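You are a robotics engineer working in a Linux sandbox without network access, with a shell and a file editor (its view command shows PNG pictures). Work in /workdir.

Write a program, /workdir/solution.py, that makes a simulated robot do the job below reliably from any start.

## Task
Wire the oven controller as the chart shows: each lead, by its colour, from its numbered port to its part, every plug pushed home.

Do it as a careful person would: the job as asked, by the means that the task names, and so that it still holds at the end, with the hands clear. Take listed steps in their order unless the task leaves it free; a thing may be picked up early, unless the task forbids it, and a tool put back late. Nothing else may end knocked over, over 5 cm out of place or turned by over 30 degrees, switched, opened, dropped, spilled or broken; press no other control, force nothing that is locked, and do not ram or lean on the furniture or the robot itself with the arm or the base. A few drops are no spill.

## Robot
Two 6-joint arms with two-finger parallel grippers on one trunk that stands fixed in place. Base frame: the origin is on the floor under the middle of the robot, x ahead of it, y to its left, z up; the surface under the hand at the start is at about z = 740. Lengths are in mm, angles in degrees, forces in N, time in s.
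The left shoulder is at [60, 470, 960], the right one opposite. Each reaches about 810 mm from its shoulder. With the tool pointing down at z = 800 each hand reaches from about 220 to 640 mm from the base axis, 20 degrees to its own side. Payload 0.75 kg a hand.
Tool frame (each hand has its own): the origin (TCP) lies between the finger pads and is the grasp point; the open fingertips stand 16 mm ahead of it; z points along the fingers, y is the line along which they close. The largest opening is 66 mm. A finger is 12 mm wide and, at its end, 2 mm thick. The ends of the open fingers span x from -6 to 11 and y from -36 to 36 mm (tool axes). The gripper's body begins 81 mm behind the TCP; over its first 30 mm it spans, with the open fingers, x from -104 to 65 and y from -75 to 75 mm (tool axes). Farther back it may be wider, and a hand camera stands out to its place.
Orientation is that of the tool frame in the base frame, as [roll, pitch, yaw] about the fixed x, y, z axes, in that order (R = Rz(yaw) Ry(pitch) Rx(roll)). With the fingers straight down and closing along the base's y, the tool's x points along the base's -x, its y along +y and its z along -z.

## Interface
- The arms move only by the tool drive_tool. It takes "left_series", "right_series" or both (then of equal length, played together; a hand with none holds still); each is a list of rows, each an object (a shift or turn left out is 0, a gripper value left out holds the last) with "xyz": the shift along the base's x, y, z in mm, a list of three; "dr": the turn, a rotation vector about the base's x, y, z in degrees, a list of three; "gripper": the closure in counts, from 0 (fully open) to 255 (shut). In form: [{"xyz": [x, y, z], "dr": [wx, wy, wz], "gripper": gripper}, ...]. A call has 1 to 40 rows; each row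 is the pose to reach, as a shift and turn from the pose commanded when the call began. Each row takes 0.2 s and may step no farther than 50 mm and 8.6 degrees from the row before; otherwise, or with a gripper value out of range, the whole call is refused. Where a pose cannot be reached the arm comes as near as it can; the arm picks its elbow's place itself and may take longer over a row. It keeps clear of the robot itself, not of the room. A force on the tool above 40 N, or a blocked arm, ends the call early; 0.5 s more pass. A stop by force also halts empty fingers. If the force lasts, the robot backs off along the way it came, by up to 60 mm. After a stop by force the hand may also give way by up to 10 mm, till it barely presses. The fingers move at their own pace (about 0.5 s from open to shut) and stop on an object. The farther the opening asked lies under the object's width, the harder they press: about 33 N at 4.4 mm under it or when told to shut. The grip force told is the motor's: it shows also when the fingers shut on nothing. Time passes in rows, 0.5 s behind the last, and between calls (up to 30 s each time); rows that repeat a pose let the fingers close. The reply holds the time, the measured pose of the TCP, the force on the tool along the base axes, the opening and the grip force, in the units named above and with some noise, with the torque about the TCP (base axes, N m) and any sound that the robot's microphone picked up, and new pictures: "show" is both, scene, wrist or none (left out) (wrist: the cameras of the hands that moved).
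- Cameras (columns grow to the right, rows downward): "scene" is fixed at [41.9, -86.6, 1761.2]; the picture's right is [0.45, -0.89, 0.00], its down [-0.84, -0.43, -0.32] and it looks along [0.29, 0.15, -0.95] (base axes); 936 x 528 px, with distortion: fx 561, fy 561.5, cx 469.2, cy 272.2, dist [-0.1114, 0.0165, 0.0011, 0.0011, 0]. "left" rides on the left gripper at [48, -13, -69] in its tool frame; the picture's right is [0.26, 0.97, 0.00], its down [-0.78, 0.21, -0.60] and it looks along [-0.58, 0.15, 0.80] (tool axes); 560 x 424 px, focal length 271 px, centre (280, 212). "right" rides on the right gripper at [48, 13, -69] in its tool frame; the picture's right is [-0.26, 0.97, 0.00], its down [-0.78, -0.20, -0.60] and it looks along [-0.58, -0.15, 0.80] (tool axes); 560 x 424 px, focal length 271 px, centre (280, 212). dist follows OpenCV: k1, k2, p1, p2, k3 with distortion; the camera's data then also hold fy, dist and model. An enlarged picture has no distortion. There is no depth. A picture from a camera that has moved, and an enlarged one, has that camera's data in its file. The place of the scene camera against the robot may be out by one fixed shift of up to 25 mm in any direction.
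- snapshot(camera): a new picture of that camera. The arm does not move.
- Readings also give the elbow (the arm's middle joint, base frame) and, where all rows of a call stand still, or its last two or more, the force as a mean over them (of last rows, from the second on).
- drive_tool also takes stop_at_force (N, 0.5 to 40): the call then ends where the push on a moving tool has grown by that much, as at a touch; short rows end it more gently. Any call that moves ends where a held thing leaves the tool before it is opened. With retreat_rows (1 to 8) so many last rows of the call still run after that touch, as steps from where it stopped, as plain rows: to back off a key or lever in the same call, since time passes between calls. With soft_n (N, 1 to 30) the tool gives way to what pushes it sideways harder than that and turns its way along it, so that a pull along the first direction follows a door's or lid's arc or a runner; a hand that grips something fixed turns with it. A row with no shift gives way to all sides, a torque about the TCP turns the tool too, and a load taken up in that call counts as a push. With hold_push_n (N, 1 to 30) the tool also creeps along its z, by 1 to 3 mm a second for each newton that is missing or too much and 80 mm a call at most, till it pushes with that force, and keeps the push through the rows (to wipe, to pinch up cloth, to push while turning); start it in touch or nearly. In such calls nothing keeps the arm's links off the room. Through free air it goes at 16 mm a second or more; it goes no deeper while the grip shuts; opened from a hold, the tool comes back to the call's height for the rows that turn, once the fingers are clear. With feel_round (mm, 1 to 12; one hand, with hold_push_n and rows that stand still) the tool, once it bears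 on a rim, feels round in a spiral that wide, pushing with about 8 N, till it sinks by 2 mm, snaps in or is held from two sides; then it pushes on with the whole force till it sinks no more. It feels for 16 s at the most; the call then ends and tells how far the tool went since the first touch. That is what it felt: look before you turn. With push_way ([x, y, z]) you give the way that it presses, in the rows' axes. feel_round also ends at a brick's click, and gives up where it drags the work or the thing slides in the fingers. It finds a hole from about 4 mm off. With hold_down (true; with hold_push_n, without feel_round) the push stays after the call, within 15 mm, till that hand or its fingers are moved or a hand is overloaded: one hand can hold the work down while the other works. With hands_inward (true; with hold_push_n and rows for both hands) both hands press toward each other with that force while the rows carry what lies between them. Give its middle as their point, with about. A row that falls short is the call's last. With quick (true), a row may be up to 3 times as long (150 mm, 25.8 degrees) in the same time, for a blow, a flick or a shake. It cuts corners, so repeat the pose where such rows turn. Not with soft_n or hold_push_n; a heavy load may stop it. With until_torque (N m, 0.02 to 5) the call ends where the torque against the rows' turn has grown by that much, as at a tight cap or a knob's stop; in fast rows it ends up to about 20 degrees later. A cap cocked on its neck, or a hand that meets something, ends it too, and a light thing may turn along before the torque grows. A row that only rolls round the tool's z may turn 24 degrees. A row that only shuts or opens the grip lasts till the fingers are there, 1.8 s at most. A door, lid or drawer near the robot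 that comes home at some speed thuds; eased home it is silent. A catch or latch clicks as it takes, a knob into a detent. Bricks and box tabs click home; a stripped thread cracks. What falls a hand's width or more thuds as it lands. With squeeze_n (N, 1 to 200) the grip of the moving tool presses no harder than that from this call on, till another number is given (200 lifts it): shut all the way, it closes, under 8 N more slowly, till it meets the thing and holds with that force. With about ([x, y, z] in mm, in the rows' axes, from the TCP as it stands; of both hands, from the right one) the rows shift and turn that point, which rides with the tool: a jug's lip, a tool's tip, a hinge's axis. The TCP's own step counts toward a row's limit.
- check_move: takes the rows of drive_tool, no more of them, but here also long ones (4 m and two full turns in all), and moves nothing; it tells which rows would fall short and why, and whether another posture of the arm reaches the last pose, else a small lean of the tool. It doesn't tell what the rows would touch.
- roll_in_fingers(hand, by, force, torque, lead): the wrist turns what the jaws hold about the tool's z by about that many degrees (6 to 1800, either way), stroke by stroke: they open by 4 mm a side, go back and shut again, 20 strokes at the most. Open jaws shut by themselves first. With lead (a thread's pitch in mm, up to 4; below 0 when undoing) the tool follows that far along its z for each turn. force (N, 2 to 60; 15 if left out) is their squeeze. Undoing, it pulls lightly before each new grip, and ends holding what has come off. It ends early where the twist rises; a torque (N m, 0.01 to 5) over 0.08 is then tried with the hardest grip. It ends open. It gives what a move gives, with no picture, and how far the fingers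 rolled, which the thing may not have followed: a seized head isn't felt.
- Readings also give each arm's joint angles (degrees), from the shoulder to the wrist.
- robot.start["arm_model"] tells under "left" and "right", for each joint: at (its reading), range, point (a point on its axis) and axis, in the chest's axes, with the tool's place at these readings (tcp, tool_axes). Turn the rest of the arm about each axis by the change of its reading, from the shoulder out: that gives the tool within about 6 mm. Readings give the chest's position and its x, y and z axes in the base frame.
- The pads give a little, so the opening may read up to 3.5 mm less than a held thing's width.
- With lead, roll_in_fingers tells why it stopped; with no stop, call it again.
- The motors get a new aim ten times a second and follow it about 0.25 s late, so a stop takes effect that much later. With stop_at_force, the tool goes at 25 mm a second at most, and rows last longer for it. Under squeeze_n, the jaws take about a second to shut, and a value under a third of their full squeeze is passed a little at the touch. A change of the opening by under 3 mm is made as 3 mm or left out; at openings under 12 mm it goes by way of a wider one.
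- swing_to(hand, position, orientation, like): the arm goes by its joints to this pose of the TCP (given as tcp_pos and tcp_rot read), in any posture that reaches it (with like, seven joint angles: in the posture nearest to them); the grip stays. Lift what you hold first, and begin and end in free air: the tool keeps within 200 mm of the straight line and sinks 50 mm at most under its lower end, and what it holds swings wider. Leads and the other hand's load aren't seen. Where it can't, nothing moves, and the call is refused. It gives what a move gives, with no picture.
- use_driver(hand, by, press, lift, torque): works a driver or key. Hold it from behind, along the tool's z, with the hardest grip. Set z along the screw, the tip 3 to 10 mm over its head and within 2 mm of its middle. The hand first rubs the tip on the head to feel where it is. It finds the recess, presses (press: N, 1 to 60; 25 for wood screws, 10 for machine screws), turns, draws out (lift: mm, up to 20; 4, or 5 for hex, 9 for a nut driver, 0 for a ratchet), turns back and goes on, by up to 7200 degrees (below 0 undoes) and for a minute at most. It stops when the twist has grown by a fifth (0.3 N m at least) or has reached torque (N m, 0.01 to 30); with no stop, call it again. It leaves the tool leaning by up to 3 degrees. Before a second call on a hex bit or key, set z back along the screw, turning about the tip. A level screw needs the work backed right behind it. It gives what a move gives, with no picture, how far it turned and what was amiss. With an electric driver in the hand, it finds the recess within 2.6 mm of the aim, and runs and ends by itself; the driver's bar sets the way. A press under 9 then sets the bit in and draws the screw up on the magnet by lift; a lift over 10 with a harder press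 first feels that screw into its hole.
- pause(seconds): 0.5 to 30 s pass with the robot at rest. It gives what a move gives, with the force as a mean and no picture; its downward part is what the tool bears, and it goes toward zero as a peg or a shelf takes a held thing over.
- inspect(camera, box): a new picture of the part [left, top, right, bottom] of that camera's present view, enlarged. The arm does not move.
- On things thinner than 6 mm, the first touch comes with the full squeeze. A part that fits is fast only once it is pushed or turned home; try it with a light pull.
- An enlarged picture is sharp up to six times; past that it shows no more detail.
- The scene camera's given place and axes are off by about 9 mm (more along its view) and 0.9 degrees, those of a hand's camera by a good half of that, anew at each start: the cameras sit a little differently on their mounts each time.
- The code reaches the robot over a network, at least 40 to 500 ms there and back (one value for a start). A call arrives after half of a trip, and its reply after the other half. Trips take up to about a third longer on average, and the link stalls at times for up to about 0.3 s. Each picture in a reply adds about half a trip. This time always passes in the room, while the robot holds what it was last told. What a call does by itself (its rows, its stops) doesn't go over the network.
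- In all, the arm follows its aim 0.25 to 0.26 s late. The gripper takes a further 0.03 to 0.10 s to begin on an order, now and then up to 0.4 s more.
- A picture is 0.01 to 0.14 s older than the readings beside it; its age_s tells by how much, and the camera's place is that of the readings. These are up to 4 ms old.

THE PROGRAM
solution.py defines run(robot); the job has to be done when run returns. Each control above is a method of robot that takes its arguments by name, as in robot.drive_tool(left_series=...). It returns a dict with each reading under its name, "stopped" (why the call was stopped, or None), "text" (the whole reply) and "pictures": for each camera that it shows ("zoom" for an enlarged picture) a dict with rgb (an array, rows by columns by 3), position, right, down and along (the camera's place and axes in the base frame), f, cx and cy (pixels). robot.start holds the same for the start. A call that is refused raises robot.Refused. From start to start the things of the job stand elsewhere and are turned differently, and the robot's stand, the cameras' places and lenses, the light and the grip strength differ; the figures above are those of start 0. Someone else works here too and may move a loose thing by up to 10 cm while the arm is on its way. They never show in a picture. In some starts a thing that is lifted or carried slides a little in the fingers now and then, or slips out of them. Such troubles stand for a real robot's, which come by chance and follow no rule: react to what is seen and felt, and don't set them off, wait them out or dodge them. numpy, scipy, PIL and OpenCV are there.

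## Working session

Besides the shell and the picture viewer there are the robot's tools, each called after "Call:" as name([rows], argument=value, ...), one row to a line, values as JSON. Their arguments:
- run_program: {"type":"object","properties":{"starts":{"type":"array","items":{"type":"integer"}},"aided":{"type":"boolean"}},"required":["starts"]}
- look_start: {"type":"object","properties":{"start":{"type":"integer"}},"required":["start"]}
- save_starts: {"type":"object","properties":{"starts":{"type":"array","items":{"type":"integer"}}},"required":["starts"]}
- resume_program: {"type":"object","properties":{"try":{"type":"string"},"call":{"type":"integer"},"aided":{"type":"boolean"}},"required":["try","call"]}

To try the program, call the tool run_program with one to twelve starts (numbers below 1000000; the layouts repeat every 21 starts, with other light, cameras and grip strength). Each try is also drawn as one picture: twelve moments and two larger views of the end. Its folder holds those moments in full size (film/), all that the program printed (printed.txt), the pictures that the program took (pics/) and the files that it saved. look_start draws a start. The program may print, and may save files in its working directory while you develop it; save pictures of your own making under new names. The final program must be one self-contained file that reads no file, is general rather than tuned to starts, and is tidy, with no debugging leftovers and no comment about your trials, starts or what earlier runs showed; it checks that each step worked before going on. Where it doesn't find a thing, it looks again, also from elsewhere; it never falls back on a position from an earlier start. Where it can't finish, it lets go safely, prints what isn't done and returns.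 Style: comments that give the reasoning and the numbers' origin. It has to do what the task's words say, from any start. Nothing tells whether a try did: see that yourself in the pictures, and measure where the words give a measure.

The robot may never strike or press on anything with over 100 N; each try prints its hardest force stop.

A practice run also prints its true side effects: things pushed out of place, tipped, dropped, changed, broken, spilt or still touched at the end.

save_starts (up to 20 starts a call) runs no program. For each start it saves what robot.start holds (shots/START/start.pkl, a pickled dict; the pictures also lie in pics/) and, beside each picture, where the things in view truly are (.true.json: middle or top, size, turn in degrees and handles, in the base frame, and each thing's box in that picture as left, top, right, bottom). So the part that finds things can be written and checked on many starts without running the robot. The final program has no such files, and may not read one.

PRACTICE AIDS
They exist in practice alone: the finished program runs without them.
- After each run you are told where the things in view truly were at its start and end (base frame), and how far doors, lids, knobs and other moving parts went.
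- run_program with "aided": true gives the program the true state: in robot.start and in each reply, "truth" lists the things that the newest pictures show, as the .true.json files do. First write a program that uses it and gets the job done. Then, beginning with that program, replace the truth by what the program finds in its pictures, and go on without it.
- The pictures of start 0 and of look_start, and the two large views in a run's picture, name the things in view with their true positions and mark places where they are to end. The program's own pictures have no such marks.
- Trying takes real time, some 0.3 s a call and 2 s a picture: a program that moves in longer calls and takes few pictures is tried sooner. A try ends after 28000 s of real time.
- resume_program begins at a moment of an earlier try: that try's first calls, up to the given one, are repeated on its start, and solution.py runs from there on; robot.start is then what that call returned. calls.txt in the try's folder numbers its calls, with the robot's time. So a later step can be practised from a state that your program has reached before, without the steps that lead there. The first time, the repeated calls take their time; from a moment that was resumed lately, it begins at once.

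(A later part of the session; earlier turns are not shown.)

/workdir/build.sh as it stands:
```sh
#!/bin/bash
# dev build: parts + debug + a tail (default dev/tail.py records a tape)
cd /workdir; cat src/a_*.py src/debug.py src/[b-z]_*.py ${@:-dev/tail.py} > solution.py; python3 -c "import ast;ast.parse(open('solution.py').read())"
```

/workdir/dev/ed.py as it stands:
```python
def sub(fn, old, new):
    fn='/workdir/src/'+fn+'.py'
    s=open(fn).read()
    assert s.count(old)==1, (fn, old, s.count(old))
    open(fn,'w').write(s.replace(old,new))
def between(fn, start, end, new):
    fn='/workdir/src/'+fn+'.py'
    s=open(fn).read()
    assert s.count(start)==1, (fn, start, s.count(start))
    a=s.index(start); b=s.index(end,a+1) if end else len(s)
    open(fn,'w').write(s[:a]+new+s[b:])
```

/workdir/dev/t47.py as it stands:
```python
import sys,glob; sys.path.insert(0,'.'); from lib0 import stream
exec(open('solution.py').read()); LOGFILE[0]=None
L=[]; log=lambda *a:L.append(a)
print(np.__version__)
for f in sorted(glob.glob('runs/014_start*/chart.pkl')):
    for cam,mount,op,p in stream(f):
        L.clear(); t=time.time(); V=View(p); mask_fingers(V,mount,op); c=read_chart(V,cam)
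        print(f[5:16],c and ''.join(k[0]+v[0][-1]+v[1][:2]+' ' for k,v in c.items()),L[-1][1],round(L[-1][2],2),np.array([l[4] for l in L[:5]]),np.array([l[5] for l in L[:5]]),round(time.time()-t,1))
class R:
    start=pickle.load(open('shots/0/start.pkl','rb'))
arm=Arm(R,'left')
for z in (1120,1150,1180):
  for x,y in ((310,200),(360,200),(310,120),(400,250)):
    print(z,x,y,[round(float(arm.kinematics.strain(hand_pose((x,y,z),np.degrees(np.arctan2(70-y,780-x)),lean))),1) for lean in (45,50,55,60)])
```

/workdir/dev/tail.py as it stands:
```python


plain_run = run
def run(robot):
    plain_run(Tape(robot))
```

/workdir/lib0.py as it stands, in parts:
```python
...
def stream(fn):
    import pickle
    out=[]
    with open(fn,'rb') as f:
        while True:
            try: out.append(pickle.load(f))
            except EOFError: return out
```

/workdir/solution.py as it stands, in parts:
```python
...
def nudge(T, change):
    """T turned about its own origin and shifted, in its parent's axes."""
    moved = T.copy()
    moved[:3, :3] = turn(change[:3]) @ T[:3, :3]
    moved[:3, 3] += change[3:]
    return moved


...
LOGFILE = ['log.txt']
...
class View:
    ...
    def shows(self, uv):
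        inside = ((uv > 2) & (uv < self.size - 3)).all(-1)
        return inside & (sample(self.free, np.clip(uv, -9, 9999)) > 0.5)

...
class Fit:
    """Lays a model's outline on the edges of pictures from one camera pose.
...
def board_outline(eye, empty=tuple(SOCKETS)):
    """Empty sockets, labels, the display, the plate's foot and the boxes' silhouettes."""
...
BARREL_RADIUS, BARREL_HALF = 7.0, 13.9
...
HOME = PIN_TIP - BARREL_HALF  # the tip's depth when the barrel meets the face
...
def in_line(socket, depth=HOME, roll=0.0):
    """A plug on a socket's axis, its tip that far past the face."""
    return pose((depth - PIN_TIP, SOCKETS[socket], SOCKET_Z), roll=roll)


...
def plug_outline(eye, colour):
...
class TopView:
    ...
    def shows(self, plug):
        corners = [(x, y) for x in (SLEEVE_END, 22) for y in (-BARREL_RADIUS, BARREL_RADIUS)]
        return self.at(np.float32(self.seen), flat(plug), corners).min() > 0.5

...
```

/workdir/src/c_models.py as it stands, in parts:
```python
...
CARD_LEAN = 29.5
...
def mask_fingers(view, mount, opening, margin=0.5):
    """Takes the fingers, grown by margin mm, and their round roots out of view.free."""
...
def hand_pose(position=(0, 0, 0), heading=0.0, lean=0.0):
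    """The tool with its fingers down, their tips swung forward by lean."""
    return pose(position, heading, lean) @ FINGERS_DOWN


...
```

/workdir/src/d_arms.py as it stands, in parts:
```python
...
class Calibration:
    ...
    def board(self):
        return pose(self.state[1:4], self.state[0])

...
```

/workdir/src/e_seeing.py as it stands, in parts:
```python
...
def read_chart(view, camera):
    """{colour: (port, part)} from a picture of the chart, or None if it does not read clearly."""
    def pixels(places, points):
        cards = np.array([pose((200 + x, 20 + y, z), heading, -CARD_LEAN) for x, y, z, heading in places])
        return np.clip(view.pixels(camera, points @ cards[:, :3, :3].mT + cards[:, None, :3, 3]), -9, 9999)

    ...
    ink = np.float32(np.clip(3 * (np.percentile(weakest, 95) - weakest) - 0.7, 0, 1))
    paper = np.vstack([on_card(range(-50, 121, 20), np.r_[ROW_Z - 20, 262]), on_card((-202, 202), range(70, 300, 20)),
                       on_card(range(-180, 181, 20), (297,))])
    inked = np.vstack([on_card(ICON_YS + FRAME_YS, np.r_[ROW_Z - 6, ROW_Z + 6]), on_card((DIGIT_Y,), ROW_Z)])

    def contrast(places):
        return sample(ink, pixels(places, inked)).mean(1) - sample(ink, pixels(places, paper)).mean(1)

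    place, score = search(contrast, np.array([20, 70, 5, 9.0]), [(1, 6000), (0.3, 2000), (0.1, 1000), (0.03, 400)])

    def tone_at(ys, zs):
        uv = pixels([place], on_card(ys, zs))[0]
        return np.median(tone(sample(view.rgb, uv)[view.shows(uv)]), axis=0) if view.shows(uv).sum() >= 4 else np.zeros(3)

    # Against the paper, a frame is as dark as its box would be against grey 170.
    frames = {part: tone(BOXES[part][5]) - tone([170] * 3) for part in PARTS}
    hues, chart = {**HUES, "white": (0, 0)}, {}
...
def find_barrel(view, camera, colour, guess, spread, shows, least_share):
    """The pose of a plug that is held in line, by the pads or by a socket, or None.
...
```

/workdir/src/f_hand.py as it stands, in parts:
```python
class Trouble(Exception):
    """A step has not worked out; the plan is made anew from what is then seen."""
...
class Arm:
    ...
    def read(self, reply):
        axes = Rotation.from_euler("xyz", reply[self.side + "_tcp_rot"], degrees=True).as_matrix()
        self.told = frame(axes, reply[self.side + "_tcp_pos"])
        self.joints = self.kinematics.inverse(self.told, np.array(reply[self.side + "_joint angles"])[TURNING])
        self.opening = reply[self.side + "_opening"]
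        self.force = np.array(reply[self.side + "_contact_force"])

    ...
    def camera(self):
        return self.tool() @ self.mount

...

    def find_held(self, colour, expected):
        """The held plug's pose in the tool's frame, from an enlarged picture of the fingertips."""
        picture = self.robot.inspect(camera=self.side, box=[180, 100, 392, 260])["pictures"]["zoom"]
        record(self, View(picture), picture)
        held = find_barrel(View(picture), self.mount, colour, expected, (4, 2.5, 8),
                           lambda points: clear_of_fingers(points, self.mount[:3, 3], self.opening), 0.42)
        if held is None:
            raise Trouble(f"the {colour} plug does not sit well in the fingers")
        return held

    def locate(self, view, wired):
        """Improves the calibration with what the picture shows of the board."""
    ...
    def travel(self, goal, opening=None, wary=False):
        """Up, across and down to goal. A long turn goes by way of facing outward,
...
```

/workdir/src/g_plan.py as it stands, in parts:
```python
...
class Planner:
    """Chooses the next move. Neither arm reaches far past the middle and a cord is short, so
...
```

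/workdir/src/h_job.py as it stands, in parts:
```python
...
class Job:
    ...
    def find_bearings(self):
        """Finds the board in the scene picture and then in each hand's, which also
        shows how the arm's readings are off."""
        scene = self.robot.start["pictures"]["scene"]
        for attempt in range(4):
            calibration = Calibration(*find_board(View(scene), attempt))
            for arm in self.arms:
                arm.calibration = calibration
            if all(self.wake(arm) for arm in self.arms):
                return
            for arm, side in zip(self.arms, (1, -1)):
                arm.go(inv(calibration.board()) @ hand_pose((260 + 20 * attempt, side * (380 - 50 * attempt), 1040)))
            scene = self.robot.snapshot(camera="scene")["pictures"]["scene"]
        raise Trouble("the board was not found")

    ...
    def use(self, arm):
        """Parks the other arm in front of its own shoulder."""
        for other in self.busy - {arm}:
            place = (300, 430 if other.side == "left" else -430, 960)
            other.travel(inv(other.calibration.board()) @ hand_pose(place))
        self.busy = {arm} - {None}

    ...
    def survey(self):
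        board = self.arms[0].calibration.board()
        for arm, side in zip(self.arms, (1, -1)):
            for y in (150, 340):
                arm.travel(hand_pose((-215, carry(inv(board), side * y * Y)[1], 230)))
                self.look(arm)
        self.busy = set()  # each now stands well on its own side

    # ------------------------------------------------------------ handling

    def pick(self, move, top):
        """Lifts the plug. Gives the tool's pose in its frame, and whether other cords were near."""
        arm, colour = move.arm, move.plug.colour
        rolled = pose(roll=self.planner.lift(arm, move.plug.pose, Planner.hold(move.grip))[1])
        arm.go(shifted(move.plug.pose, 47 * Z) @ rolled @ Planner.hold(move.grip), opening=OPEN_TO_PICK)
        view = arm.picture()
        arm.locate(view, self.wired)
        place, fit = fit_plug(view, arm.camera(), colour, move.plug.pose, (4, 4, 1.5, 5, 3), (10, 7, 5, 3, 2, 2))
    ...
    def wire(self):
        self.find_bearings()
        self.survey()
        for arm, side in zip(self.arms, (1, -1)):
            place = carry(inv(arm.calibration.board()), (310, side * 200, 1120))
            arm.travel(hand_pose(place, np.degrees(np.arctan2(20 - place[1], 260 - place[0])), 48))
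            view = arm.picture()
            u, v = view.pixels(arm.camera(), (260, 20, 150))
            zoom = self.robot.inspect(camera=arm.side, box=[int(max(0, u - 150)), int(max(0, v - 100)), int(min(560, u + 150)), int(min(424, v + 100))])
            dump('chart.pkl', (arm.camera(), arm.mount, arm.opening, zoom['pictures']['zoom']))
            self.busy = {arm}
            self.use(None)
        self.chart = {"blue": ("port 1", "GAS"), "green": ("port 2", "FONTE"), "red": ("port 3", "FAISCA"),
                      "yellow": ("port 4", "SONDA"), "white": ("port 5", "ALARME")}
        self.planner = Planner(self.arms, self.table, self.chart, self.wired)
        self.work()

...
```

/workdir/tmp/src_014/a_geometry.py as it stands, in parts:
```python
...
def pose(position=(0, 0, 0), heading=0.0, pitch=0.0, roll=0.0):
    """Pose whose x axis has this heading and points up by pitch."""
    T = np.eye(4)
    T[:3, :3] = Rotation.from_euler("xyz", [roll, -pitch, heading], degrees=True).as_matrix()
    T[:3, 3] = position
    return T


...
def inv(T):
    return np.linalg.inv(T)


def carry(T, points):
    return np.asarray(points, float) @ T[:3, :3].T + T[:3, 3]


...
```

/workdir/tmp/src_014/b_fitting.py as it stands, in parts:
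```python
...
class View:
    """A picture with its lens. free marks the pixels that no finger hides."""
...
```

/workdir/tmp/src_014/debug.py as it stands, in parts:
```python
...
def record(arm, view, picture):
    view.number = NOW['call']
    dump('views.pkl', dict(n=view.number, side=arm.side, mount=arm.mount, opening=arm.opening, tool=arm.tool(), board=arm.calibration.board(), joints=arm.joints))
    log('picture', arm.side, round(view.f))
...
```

```bash
cd /workdir && cat > /tmp/e.py <<'E'
exec(open('dev/ed.py').read())
sub('e_seeing','pose((200 + x, 20 + y, z), heading, -CARD_LEAN)','pose((170 + x, 20 + y, z), heading, -CARD_LEAN)')
sub('e_seeing','''points @ cards[:, :3, :3].mT + cards[:, None, :3, 3])''','''np.einsum("nij,pj->npi", cards[:, :3, :3], points) + cards[:, None, :3, 3])''')
sub('e_seeing','np.array([20, 70, 5, 9.0]), [(1, 6000)','np.array([40, 70, 5, 9.0]), [(1, 10000)')
sub('f_hand','''    def find_held(self, colour, expected):
        """The held plug's pose in the tool's frame, from an enlarged picture of the fingertips."""
        picture = self.robot.inspect(camera=self.side, box=[180, 100, 392, 260])["pictures"]["zoom"]
        record(self, View(picture), picture)
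        held = find_barrel(View(picture), self.mount,''','''    def enlarged(self, box):
        picture = self.robot.inspect(camera=self.side, box=[int(side) for side in box])["pictures"]["zoom"]
        record(self, View(picture), picture)
        return View(picture)

    def find_held(self, colour, expected):
        """The held plug's pose in the tool's frame, from an enlarged picture of the fingertips."""
        held = find_barrel(self.enlarged((180, 100, 392, 260)), self.mount,''')
sub('h_job','''    # ------------------------------------------------------------ handling
''','''    def look_up_chart(self):
        """Reads the chart over the top of the board, with the fingers raised out of the way."""
        middle = np.array([250, 20, 150])
        for (x, y), (arm, side) in product(((310, 200), (380, 120), (400, 270)), zip(self.arms, (1, -1))):
            self.use(arm)
            place = carry(inv(arm.calibration.board()), (x, side * y, 1160))
            arm.travel(hand_pose(place, np.degrees(np.arctan2(*(middle - place)[1::-1])), 52))
            view = arm.picture()
            arm.locate(view, self.wired)
            half = np.array([150, 110])  # pixels; the card with 100 mm to spare on each side
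            centre = np.clip(view.pixels(arm.camera(), middle), half, view.size - half)
            view = arm.enlarged([*centre - half, *centre + half])
            mask_fingers(view, arm.mount, arm.opening)
            chart = read_chart(view, arm.camera())
            if chart:
                return chart
        raise Trouble("the chart could not be read")

    # ------------------------------------------------------------ handling
''')
between('h_job','''        for arm, side in zip(self.arms, (1, -1)):
            place = carry(inv(arm.calibration.board()), (310, side * 200, 1120))''','        self.planner = Planner(','''        self.chart = self.look_up_chart()
''')
E
python3 /tmp/e.py; ./build.sh; python3 dev/t47.py | head -13 | cut -c1-80; cat dev/push.py; python3 dev/push.py runs/014_start* | cut -c1-170
```

```text
2.3.5
014_start10 b1GA g2FO r3FA y4SO w5AL  [-53.06 -65.34   1.9    0.66] 0.84 [0.08 0
014_start10 b1GA g2FO r3FA y4SO w5AL  [-50.03 -61.44  -3.47   0.48] 0.9 [0.09 0.
014_start2/ b1GA g2FO r3FA y4SO w5AL  [-41.86  52.     3.6    0.96] 0.84 [0.09 0
014_start2/ b1GA g2FO r3FA y4SO w5AL  [-36.27  62.58   5.34  -1.5 ] 0.84 [0.09 0
014_start5/ b1GA g2FO r3FA y4SO w5AL  [-14.21  46.06   0.7  -11.13] 0.86 [0.13 0
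014_start5/ b1GA g2FO r3FA y4SO w5AL  [ -7.14  51.47   0.05 -11.39] 0.84 [0.1  0
014_start6/ b1GA g2FO r3FA y4SO w5AL  [ 0.2  27.08 -3.15  6.95] 0.86 [0.1  0.08 
014_start6/ b1GA g2FO r3FA y4SO w5AL  [ 0.89 31.49 -1.1   7.  ] 0.87 [0.11 0.07 
014_start8/ b1GA g2FO r3FA y4SO w5AL  [35.99 46.1  -1.22 -4.81] 0.9 [0.09 0.07 0
014_start8/ b1GA g2FO r3FA y4SO w5AL  [23.55 55.28  0.1  -6.8 ] 0.86 [0.1  0.08 
014_start9/ b1GA g2FO r3FA y4SO w5AL  [36.92 25.07 -1.38 -3.71] 0.86 [0.1  0.07 
014_start9/ b1GA g2FO r3FA y4SO w5AL  [40.76 33.21 -6.65 -4.59] 0.91 [0.08 0.06 
import sys,re,numpy as np
for fn in sys.argv[1:]:
    print('\n==',fn,end='')
    L=open(fn+'/log.txt').read().split('\n'); last='';rows=[];ent=''
    def flush():
        if rows:
            r=np.array([x[:3] for x in rows]); print(f' end {r[-1,0]:.0f} ff@15 {np.interp(15,np.maximum.accumulate(r[:,0]),r[:,1]):.0f} maxff {r[:,1].max():.0f} maxF {r[:,2].max():.0f} n {len(r)}',rows[-1][3],end=''); rows.clear()
    for l in L:
        if ' send ' in l: last=l
        if 'entry' in l: ent=l
        if 'swing' in l: flush(); print('\n',l.split()[0][1:],last.split()[3][0],' '.join(ent.split()[3:]),' '.join(l.split()[3:]),end=':')
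        if 'seat' in l and rows: flush(); print(' seat',l.split()[-1],end='')
        if 'PUSH' in l:
            m=re.search(r'PUSH (\S+) \[\s*(\S+)\s+(\S+)\s+(\S+)\s*\] (\S+) (\S+).*\[(.*)\]',l)
            rows.append((float(m[2]),float(m[1]),np.linalg.norm(np.array(m[7].split(),float)),('*' if m[6]!='None' else '')+('!' if 'stopped' in last else '')))
    flush()

== runs/014_start10
 63 l port 4 0.67 -14 (-0.25, 0.2) 20.26: end 33 ff@15 12 maxff 21 maxF 29 n 17 * seat 1.12
 139 l SONDA 0.0 0 (-0.5, 0.42) 14.96: end 35 ff@15 3 maxff 16 maxF 26 n 16  seat 3.81
 167 l SONDA 0.0 0 (-0.25, 0.42) 15.27: end 26 ff@15 0 maxff 13 maxF 16 n 5 * seat 0.69
 203 l port 1 0.07 0 (-0.25, 0.2) 14.29: end 31 ff@15 5 maxff 21 maxF 27 n 15 * seat -0.37
 241 r GAS 0.2 7 (0.25, 0.2) 16.7: end 31 ff@15 8 maxff 14 maxF 20 n 15 * seat 0.92
 320 l port 3 1.91 -7 (-0.25, 0.2) 20.84: end 32 ff@15 5 maxff 24 maxF 31 n 17 * seat -0.4
 384 r FAISCA 0.0 0 (0.5, 0.2) 18.21: end 31 ff@15 2 maxff 12 maxF 16 n 14 * seat -0.18
 462 l port 2 0.06 0 (-0.25, 0.2) 15.22: end 31 ff@15 10 maxff 20 maxF 18 n 15 * seat 0.37
 524 l FONTE 0.08 7 (-0.5, 0.42) 15.28: end 34 ff@15 6 maxff 21 maxF 24 n 18 * seat -0.42
 604 l port 5 1.72 -7 (0, 0.42) 18.67: end 32 ff@15 5 maxff 18 maxF 29 n 15 * seat -0.81
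 786 r ALARME 0.1 -7 (0.5, 0.2) 22.89: end 20 ff@15 8 maxff 24 maxF 36 n 15 ! seat None
== runs/014_start2
 46 l port 5 3.16 -28 (-0.25, 0.2) 18.83: end 19 ff@15 4 maxff 16 maxF 31 n 12 ! seat 9.68
 70 r port 5 3.16 -28 (0, 0.42) 19.34: end 22 ff@15 20 maxff 33 maxF 36 n 14 ! seat 7.25
 95 r port 5 3.16 -28 (0, 0.42) 19.3: end 21 ff@15 0 maxff 24 maxF 28 n 5 ! seat 7.7
 111 r port 5 3.16 -28 (0, 0.42) 19.3: end 21 ff@15 0 maxff 29 maxF 29 n 4 ! seat 7.57
 178 r ALARME 0.03 0 (0, 0.42) 22.37: end 30 ff@15 4 maxff 14 maxF 21 n 14 * seat None
 263 r GAS 0.39 0 (0.5, 0) 19.96: end 28 ff@15 5 maxff 13 maxF 18 n 14 * seat 0.8
 300 l port 1 0.67 -7 (-0.25, 0.42) 14.36: end 31 ff@15 15 maxff 17 maxF 17 n 14 * seat -0.16
 408 r port 4 1.22 14 (0.25, 0.2) 20.16: end 17 ff@15 8 maxff 22 maxF 36 n 14 ! seat 11.85
 433 r port 4 1.22 14 (0, 0.42) 17.54: end 16 ff@15 7 maxff 25 maxF 23 n 9 ! seat 10.43
 453 r port 4 1.22 14 (0, 0.42) 17.52: end 55 ff@15 25 maxff 27 maxF 33 n 6  seat -0.25
 505 l SONDA 0.0 0 (-0.5, 0.2) 18.43: end 30 ff@15 5 maxff 16 maxF 27 n 15 * seat -0.56
 580 l port 3 2.22 -14 (-0.25, 0.42) 15.52: end 31 ff@15 7 maxff 22 maxF 30 n 16 * seat 1.25
 686 r FAISCA 0.08 0 (0.25, 0.42) 14.04: end 33 ff@15 9 maxff 23 maxF 25 n 18 * seat -0.12
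 823 l port 2 1.14 -7 (0, 0.42) 19.05: end 31 ff@15 11 maxff 26 maxF 30 n 17 * seat 0.08
 894 l FONTE 0.1 7 (-0.5, 0.42) 12.41: end 30 ff@15 8 maxff 22 maxF 30 n 16 * seat 1.15
 929 r FONTE 0.1 7 (0, 0.42) 19.35: end 14 ff@15 11 maxff 36 maxF 38 n 12 ! seat -0.77
== runs/014_start5
 49 l port 5 1.92 -21 (-0.25, 0) 22.2: end 19 ff@15 13 maxff 27 maxF 33 n 15 ! seat 9.87
 76 r port 5 1.92 -21 (0.25, 0) 21.62: end 27 ff@15 0 maxff 20 maxF 23 n 8 * seat -0.2
 134 r ALARME 0.39 -7 (0, 0.42) 24.07: end 32 ff@15 18 maxff 23 maxF 32 n 15 * seat None
 228 r port 4 0.56 0 (0, 0.42) 19.89: end 31 ff@15 15 maxff 30 maxF 38 n 19 * seat 0.87
 346 l SONDA 0.0 0 (-0.5, 0) 18.59: end 31 ff@15 6 maxff 10 maxF 13 n 13 * seat -0.5
 476 r GAS 0.95 0 (0.5, 0) 21.57: end 31 ff@15 4 maxff 18 maxF 17 n 15 * seat -0.52
 545 l port 3 0.7 -14 (-0.25, 0.2) 20.99: end 31 ff@15 6 maxff 18 maxF 27 n 16 * seat 0.8
 583 r FAISCA 0.2 -7 (0.5, 0.2) 16.61: end 32 ff@15 4 maxff 20 maxF 24 n 16 * seat -0.05
 709 l port 2 0.28 -7 (-0.25, 0.2) 21.51: end 31 ff@15 6 maxff 16 maxF 20 n 15 * seat -0.24
 810 l FONTE 0.09 7 (-0.5, 0.42) 14.63: end 31 ff@15 8 maxff 10 maxF 14 n 13 * seat -0.67
 910 l port 1 0.15 0 (0, 0.42) 20.23: end 30 ff@15 9 maxff 22 maxF 26 n 16 * seat 0.76
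== runs/014_start6
 64 r port 4 0.44 7 (0.25, 0) 22.54: end 30 ff@15 4 maxff 15 maxF 24 n 13 * seat -0.12
 100 l SONDA 0.0 0 (-0.5, 0) 15.37: end 31 ff@15 10 maxff 15 maxF 17 n 14 * seat -0.05
 192 l port 5 3.02 -14 (-0.25, 0) 40.31: end 27 ff@15 8 maxff 31 maxF 31 n 17 ! seat 2.36
 221 r port 5 3.02 -14 (0.25, 0) 18.34: end 25 ff@15 0 maxff 28 maxF 34 n 9 ! seat 3.41
 241 r port 5 3.02 -14 (0.25, 0) 18.32: end 29 ff@15 0 maxff 18 maxF 36 n 4 * seat -0.27
 295 r ALARME 0.54 -14 (0.5, 0.42) 10.19: end 0 ff@15 10 maxff 10 maxF 29 n 4 
 307 r ALARME 0.5 -14 (0.5, 0.2) 14.39: end 29 ff@15 9 maxff 11 maxF 15 n 13 * seat None
 344 l port 1 0.0 0 (0, 0.42) 20.35: end 30 ff@15 21 maxff 25 maxF 28 n 14 * seat 0.21
 401 r GAS 0.89 0 (0, 0.42) 13.98: end 29 ff@15 6 maxff 17 maxF 22 n 14 * seat 1.28
 540 l port 3 0.83 -14 (0, 0.42) 19.41: end 32 ff@15 11 maxff 24 maxF 30 n 16 * seat -0.34
 604 r FAISCA 0.0 0 (0.5, 0.42) 14.75: end 32 ff@15 4 maxff 20 maxF 25 n 17 * seat -0.4
== runs/014_start8
 49 l port 5 2.83 -28 (-0.25, 0.2) 19.04: end 30 ff@15 11 maxff 20 maxF 34 n 16 * seat -0.04
 115 r ALARME 0.1 -7 (0.25, 0.42) 13.95: end 31 ff@15 12 maxff 16 maxF 22 n 15 * seat None
 157 l port 1 0.09 -7 (-0.25, 0.2) 21.08: end 33 ff@15 9 maxff 24 maxF 26 n 17 * seat -0.37
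 197 r GAS 0.06 0 (0.5, 0) 17.11: end 30 ff@15 2 maxff 25 maxF 33 n 16 * seat 0.42
 294 r port 4 1.35 7 (0, 0.42) 18.92: end 30 ff@15 8 maxff 23 maxF 38 n 16 * seat 0.33
 430 l SONDA 0.0 0 (-0.5, 0.2) 13.19: end 33 ff@15 11 maxff 23 maxF 28 n 17 * seat 1.29
 505 l port 3 0.96 -14 (-0.25, 0.2) 20.28: end 30 ff@15 8 maxff 15 maxF 21 n 14 * seat 0.12
 541 r FAISCA 0.01 0 (0.25, 0.42) 13.92: end 29 ff@15 5 maxff 12 maxF 17 n 13 * seat 0.17
 787 l FONTE 0.08 0 (-0.5, 0.42) 13.12: end 32 ff@15 5 maxff 19 maxF 27 n 16 * seat -0.08
== runs/014_start9
 81 l port 5 0.69 -14 (-0.25, 0.2) 20.36: end 29 ff@15 7 maxff 15 maxF 19 n 14 * seat -0.08
 159 r ALARME 0.02 0 (0.25, 0.42) 10.8: end 30 ff@15 13 maxff 16 maxF 22 n 15 * seat None
 443 l port 2 0.06 0 (-0.5, 0) 21.35: end 29 ff@15 7 maxff 8 maxF 18 n 12 * seat 0.22
 476 l FONTE 0.2 7 (0, 0.42) 22.89: end 30 ff@15 6 maxff 22 maxF 29 n 15 * seat -0.32
 569 r GAS 0.3 7 (0.25, 0.2) 20.72: end 32 ff@15 11 maxff 24 maxF 25 n 17 * seat -0.28
 608 l port 1 0.01 0 (-0.25, 0.42) 12.67: end 31 ff@15 5 maxff 10 maxF 20 n 13 * seat 0.14
 698 l port 4 0.14 -7 (-0.25, 0.2) 20.95: end 33 ff@15 5 maxff 22 maxF 29 n 16 * seat -0.16
 755 l SONDA 0.21 0 (-0.25, 0.42) 12.69: end 30 ff@15 5 maxff 18 maxF 25 n 15 * seat 0.39
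 866 l port 3 0.07 0 (-0.25, 0.2) 16.12: end 32 ff@15 7 maxff 20 maxF 28 n 16 * seat 0.08
 929 r FAISCA 0.01 0 (0.5, 0) 18.88: end 31 ff@15 4 maxff 20 maxF 27 n 15 * seat 1.52
```

```bash
cd /workdir && p(){ awk -v a=$2 -v b=$3 '{n=substr($1,2)+0} n>=a&&n<=b' runs/$1/log.txt | grep -E "PUSH|stopped|swing|seat|barrel" | sed -E 's/  +/ /g; s/\[ /[/g; s/ 0 None//; s/q \[.*lag/lag/' | cut -c1-170; }; p 014_start2 44 122; p 014_start2 430 470
```

```text
[44 60s] barrel white [-0.63 0.01 -0.06] [-0.16 0.06 -0.13 0.31 0.6 ] 45 0.68
[46 61s] swing (-0.25, 0.2) 18.83
[50 66s] PUSH 0.0 [0.77 -1.08 0.12] [-16.3 17.2 5.6]
[51 67s] PUSH 2.58 [1.25 -0.76 0.07] [-18.8 19. 5.6]
[52 68s] PUSH 5.59 [6.55 1.05 0.77] [-14. 12.4 2.3]
[53 69s] PUSH 2.83 [9.51 0.9 0.58] [-16.5 17.6 3. ]
[54 70s] PUSH 2.88 [11.33 0.62 1.04] [-21.2 22.5 5.4]
[55 71s] PUSH 4.3 [14.57 0.82 0.42] [-2.1 -3.5 5.4]
[56 72s] PUSH 4.01 [16.47 0.93 0.01] [-2.1 -3.1 6. ]
[57 73s] PUSH 5.33 [17.43 0.49 -0.36] [-5.6 -1.9 7.8]
[58 74s] PUSH 7.78 [17.79 0.55 -0.56] [-19. 9.3 8.4]
[59 75s] PUSH 10.95 [18.46 0.19 -0.94] [-18.2 5.7 8. ]
[60 76s] PUSH 13.74 [19.37 -0.12 -1.06] [-19.5 4.1 10. ]
[61 77s] send left 2 [-27.17 -74. 49.91] lag [-3.61 -0.33 -0.74 -0.55 -1.33 -1. ] F [-10. 12.1 3.2] 12.5 stopped in row 2 (left hand): the force on the tool passed its li
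[61 77s] PUSH 16.26 [19.02 0.13 -0.55] [-10. 12.1 3.2]
[65 82s] barrel white [-5.4 -0.19 0.95] [-0.27 0.12 -0.07 0.52 0.55] 65 0.88
[65 82s] seat port 5 9.68
[70 92s] swing (0, 0.42) 19.34
[74 96s] PUSH 0.0 [11.43 1.79 -2.07] [-11.1 -7.9 -0.3]
[75 97s] PUSH 3.64 [11.51 1.7 -1.89] [-13.7 -7.1 -0.4]
[76 98s] PUSH 7.13 [11.62 1.61 -1.69] [-17.3 -8.1 0.6]
[77 99s] PUSH 10.61 [11.78 1.51 -1.61] [-20.4 -6.5 0.8]
[78 100s] PUSH 14.02 [12. 1.51 -1.49] [-23.9 -8. 1.1]
[79 101s] PUSH 17.36 [12.63 1.82 -1.1 ] [-22.3 -2.3 1.5]
[80 102s] PUSH 20.2 [15.21 0.89 -0.67] [-15. 6.5 -0.4]
[81 103s] PUSH 20.7 [18.52 0.48 -1.26] [-23.1 -3.2 3.2]
[82 104s] PUSH 20.32 [22.82 0.89 -1.54] 0 snap [-16. 5.5 4.3]
[83 105s] PUSH 18.77 [23.12 1.74 -2.94] [-14.9 7.8 12.5]
[84 106s] PUSH 22.01 [23.03 1.64 -2.88] [-32.9 -7.2 6.8]
[85 107s] PUSH 25.71 [23.16 1.64 -2.87] [-30.4 -0.8 8.8]
[86 108s] PUSH 29.16 [23.2 1.64 -2.85] [-34.7 -4.2 8.7]
[87 109s] send right 2 [-41.74 -79.31 48.65] lag [-5.22 -0.65 -2.56 -3.45 -1.51 -0.12] F [0.5 2.3 0.9] 9.0 stopped in row 2 (right hand): the force on the tool passed its
[87 109s] PUSH 32.71 [22.21 2.11 -2.92] [0.5 2.3 0.9]
[91 114s] barrel white [-3.37 0.7 0.02] [0.12 -0.05 -0.47 0.13 -0.3 ] 61 0.85
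[91 114s] seat port 5 7.25
[95 120s] swing (0, 0.42) 19.3
[99 124s] PUSH 0.0 [20.21 1.08 -3.07] [2.7 5.4 4.5]
[100 125s] PUSH 4.78 [21.2 1.62 -3.52] [-3.1 6.5 6. ]
[101 126s] PUSH 10.78 [21.56 1.63 -3.72] [-14.5 1.3 6.5]
[102 127s] PUSH 17.55 [21.8 1.44 -3.81] [-26.9 -5. 6.7]
[103 128s] send right 2 [-42.74 -79.12 47.88] lag [-4.03 -0.49 -2.54 -3.49 -0.82 0.11] F [3.3 4.3 0.8] 7.6 stopped in row 2 (right hand): the force on the tool passed its
[103 128s] PUSH 24.47 [21.25 2.31 -3.7 ] [3.3 4.3 0.8]
[107 134s] barrel white [-4.24 0.9 0.29] [0.54 -0.08 -0.38 -0.16 -0.41] 62 0.86
[107 134s] seat port 5 7.7
[111 139s] swing (0, 0.42) 19.3
[115 143s] PUSH 0.0 [21.24 2.35 -1.72] [-2.2 0.7 6.8]
[116 144s] PUSH 8.63 [22.15 2.48 -2.47] [-13.4 3.2 15.5]
[117 145s] PUSH 18.34 [22.47 2.31 -2.65] [-26.2 -0.5 13.3]
[118 147s] send right 2 [-42.93 -78.45 49.45] lag [-4.82 -0.41 -2.8 -3.96 -1.58 0.52] F [1.9 4.3 2.6] 9.1 stopped in row 2 (right hand): the force on the tool passed its 
[118 147s] PUSH 28.76 [21.34 2.97 -2.13] [1.9 4.3 2.6]
[122 152s] barrel white [-3.87 0.5 -0.04] [0.3 0.1 -0.25 -0.07 -0.05] 67 0.93
[122 152s] seat port 5 7.57
[433 518s] swing (0, 0.42) 17.54
[437 522s] PUSH 0.0 [14.22 1.1 2.19] [-2.7 -1.2 -2.3]
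[438 523s] PUSH 3.56 [14.44 0.94 1.07] [7.7 15. -2. ]
[439 524s] PUSH 6.89 [15.01 0.65 1.2 ] [1.3 11.9 -1.2]
[440 525s] PUSH 9.81 [15.45 0.47 1.41] [-7.8 3.4 -1.3]
[441 526s] PUSH 12.88 [16.7 0.4 1.72] [-7. 9.4 1.3]
[442 527s] PUSH 14.98 [16.96 0.45 0.37] [-7.1 11.5 4.7]
[443 528s] PUSH 18.28 [17.08 0.26 0.29] [-13.6 9.4 5.6]
[444 529s] PUSH 21.73 [17.17 0.16 0.28] [-22.2 2.4 5.6]
[445 530s] send right 2 [-47.28 -40.19 51.48] lag [-3. 0.42 -3.56 -4.81 -0.65 2.04] F [5.4 7.8 1.4] 8.4 stopped in row 2 (right hand): the force on the tool passed its li
[445 530s] PUSH 25.22 [16.13 1.24 -0.14] [5.4 7.8 1.4]
[449 536s] barrel yellow [-6.56 0.11 0.12] [0.12 0.07 -0.28 -0.46 0.62] 72 0.97
[449 536s] seat port 4 10.43
[453 542s] swing (0, 0.42) 17.52
[457 546s] PUSH 0.0 [7.23 6.4 1.6 ] [-25.9 -18.9 8.2]
[458 547s] PUSH 6.79 [7.54 5.91 1.6 ] [-0.6 16.6 2.1]
[459 548s] PUSH 13.62 [7.79 6.05 1.69] [-10. 15.1 2.6]
[460 549s] PUSH 20.52 [7.99 5.94 1.89] [-20.7 7.4 1.6]
[461 550s] PUSH 27.48 [18.21 2.42 4.14] 0 snap [-28.6 2.2 -2.9]
[462 551s] PUSH 22.41 [54.85 -14.17 13.15] [-7.1 3.9 9. ]
[467 557s] barrel yellow [3.98 -0.09 0.52] [0.26 0.04 -0.31 0.18 0.33] 70 1.0
[467 557s] seat port 4 -0.25
```

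```bash
cd /workdir && cat > dev/t48.py <<'E'
# overlay of the seat fit: t48.py run colour socket calls...
import pickle,sys; sys.path.insert(0,'.'); from lib0 import stream
exec(open('solution.py').read()); LOGFILE[0]=None
run,col,sock=sys.argv[1:4]; T=stream(f'runs/{run}/tape.pkl'); VS={v['n']:v for v in stream(f'runs/{run}/views.pkl')}; ims=[]
for n in map(int,sys.argv[4:]):
    v=VS[n]; p=dict(T[n][2]['pictures'][v['side']]); p['rgb']=cv2.imdecode(p['rgb'],1); V=View(p); mask_fingers(V,v['mount'],v['opening']); cam=v['tool']@v['mount']
    f=Fit([V],lambda e:board_outline(e,[]),lambda x:nudge(cam,x),np.diag([.4,.4,.4,2,2,2])**2,(5,3,2,2)); cam=nudge(cam,f.x)
    P=find_barrel(V,cam,col,in_line(sock,HOME-4),(9,.8,1.5),lambda q:V.shows(V.pixels(cam,q))&(q[:,0]<.5),.6); print(n,f.x,f.found,P is not None and -BARREL_HALF-P[0,3])
    s=5; im=cv2.resize(np.uint8(V.rgb),None,fx=s,fy=s,interpolation=cv2.INTER_CUBIC)[...,::-1].copy(); raw=im.copy()
    if P is not None:
        for u in V.pixels(cam,carry(P,plug_outline((inv(P)@cam)[:3,3],col)[0])): cv2.circle(im,tuple(np.int32(np.clip((u+.5)*s,-99,9999))),1,(0,0,255),-1)
    u=V.pixels(cam,in_line(sock)[:3,3])*s; ims.append(np.vstack([cv2.getRectSubPix(i,(400,400),tuple(map(float,u)))[::-1,::-1] for i in (raw,im)]))
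cv2.imwrite('tmp/m.png',np.hstack(ims))
E
grep "seat port 5" runs/014_start2/log.txt; python3 dev/t48.py 014_start2 white "port 5" 65 91 122
```

```text
[65 82s] seat port 5 9.68
[91 114s] seat port 5 7.25
[107 134s] seat port 5 7.7
[122 152s] seat port 5 7.57
[925 1083s] seat port 5 -0.31
[948 1109s] seat port 5 -0.77
barrel white [-5.31 -0.33  0.96] [-0.19  0.16 -0.05  0.56  0.63] 66 0.89
65 [ 0.03 -0.04  0.02  0.14  0.97 -0.09] 237 9.494466412949537
barrel white [-2.34 -1.26  0.97] [ 0.17 -0.44 -0.11 -0.59 -0.01] 64 0.9
91 [ 0.25  0.38  0.06 -2.13 -3.48  3.04] 111 6.168399386190094
barrel white [-2.94  0.77  0.43] [ 0.03 -0.07  0.2  -1.07 -0.16] 68 0.94
122 [ 0.07  1.54 -0.18  0.11 -2.06  7.58] 105 6.913436803229105
```

View /workdir/tmp/m.png

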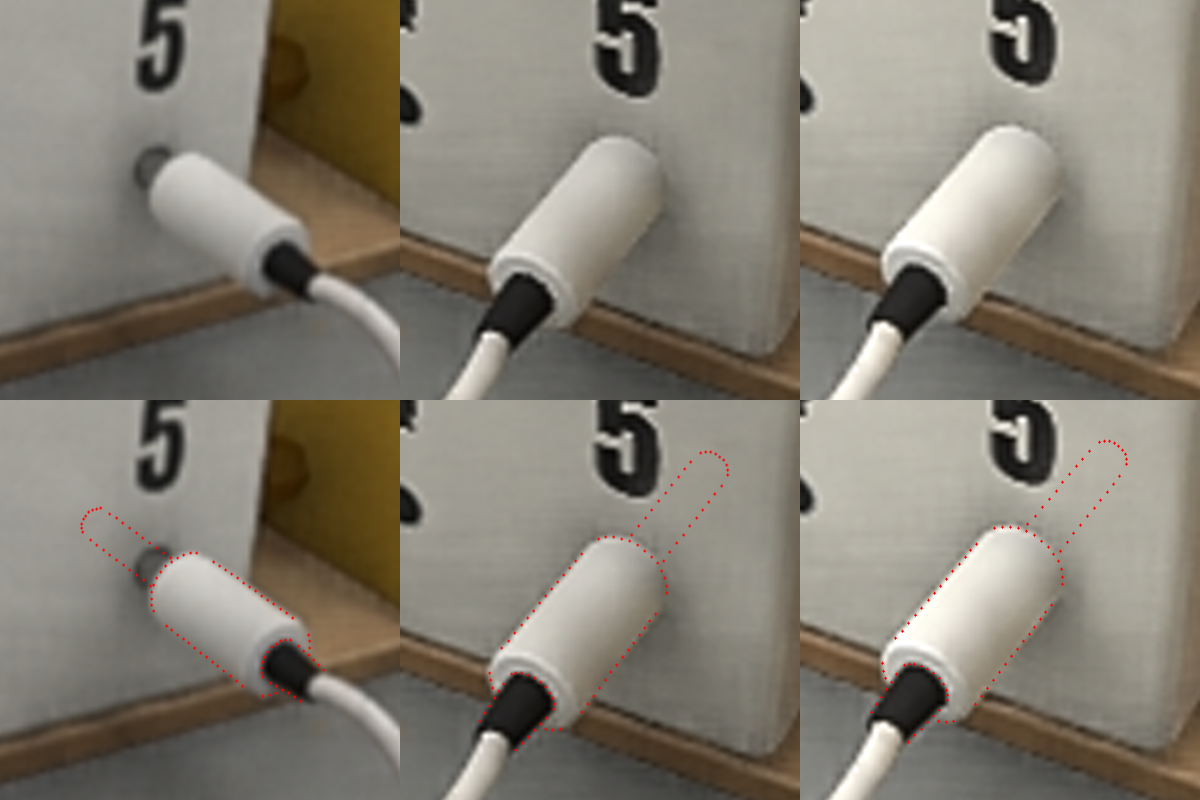

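```bash
cd /workdir && wc -l src/*.py
```

```text
   90 src/a_geometry.py
  159 src/b_fitting.py
  278 src/c_models.py
  154 src/d_arms.py
   47 src/debug.py
  236 src/e_seeing.py
  196 src/f_hand.py
  274 src/g_plan.py
  361 src/h_job.py
 1795 total
```

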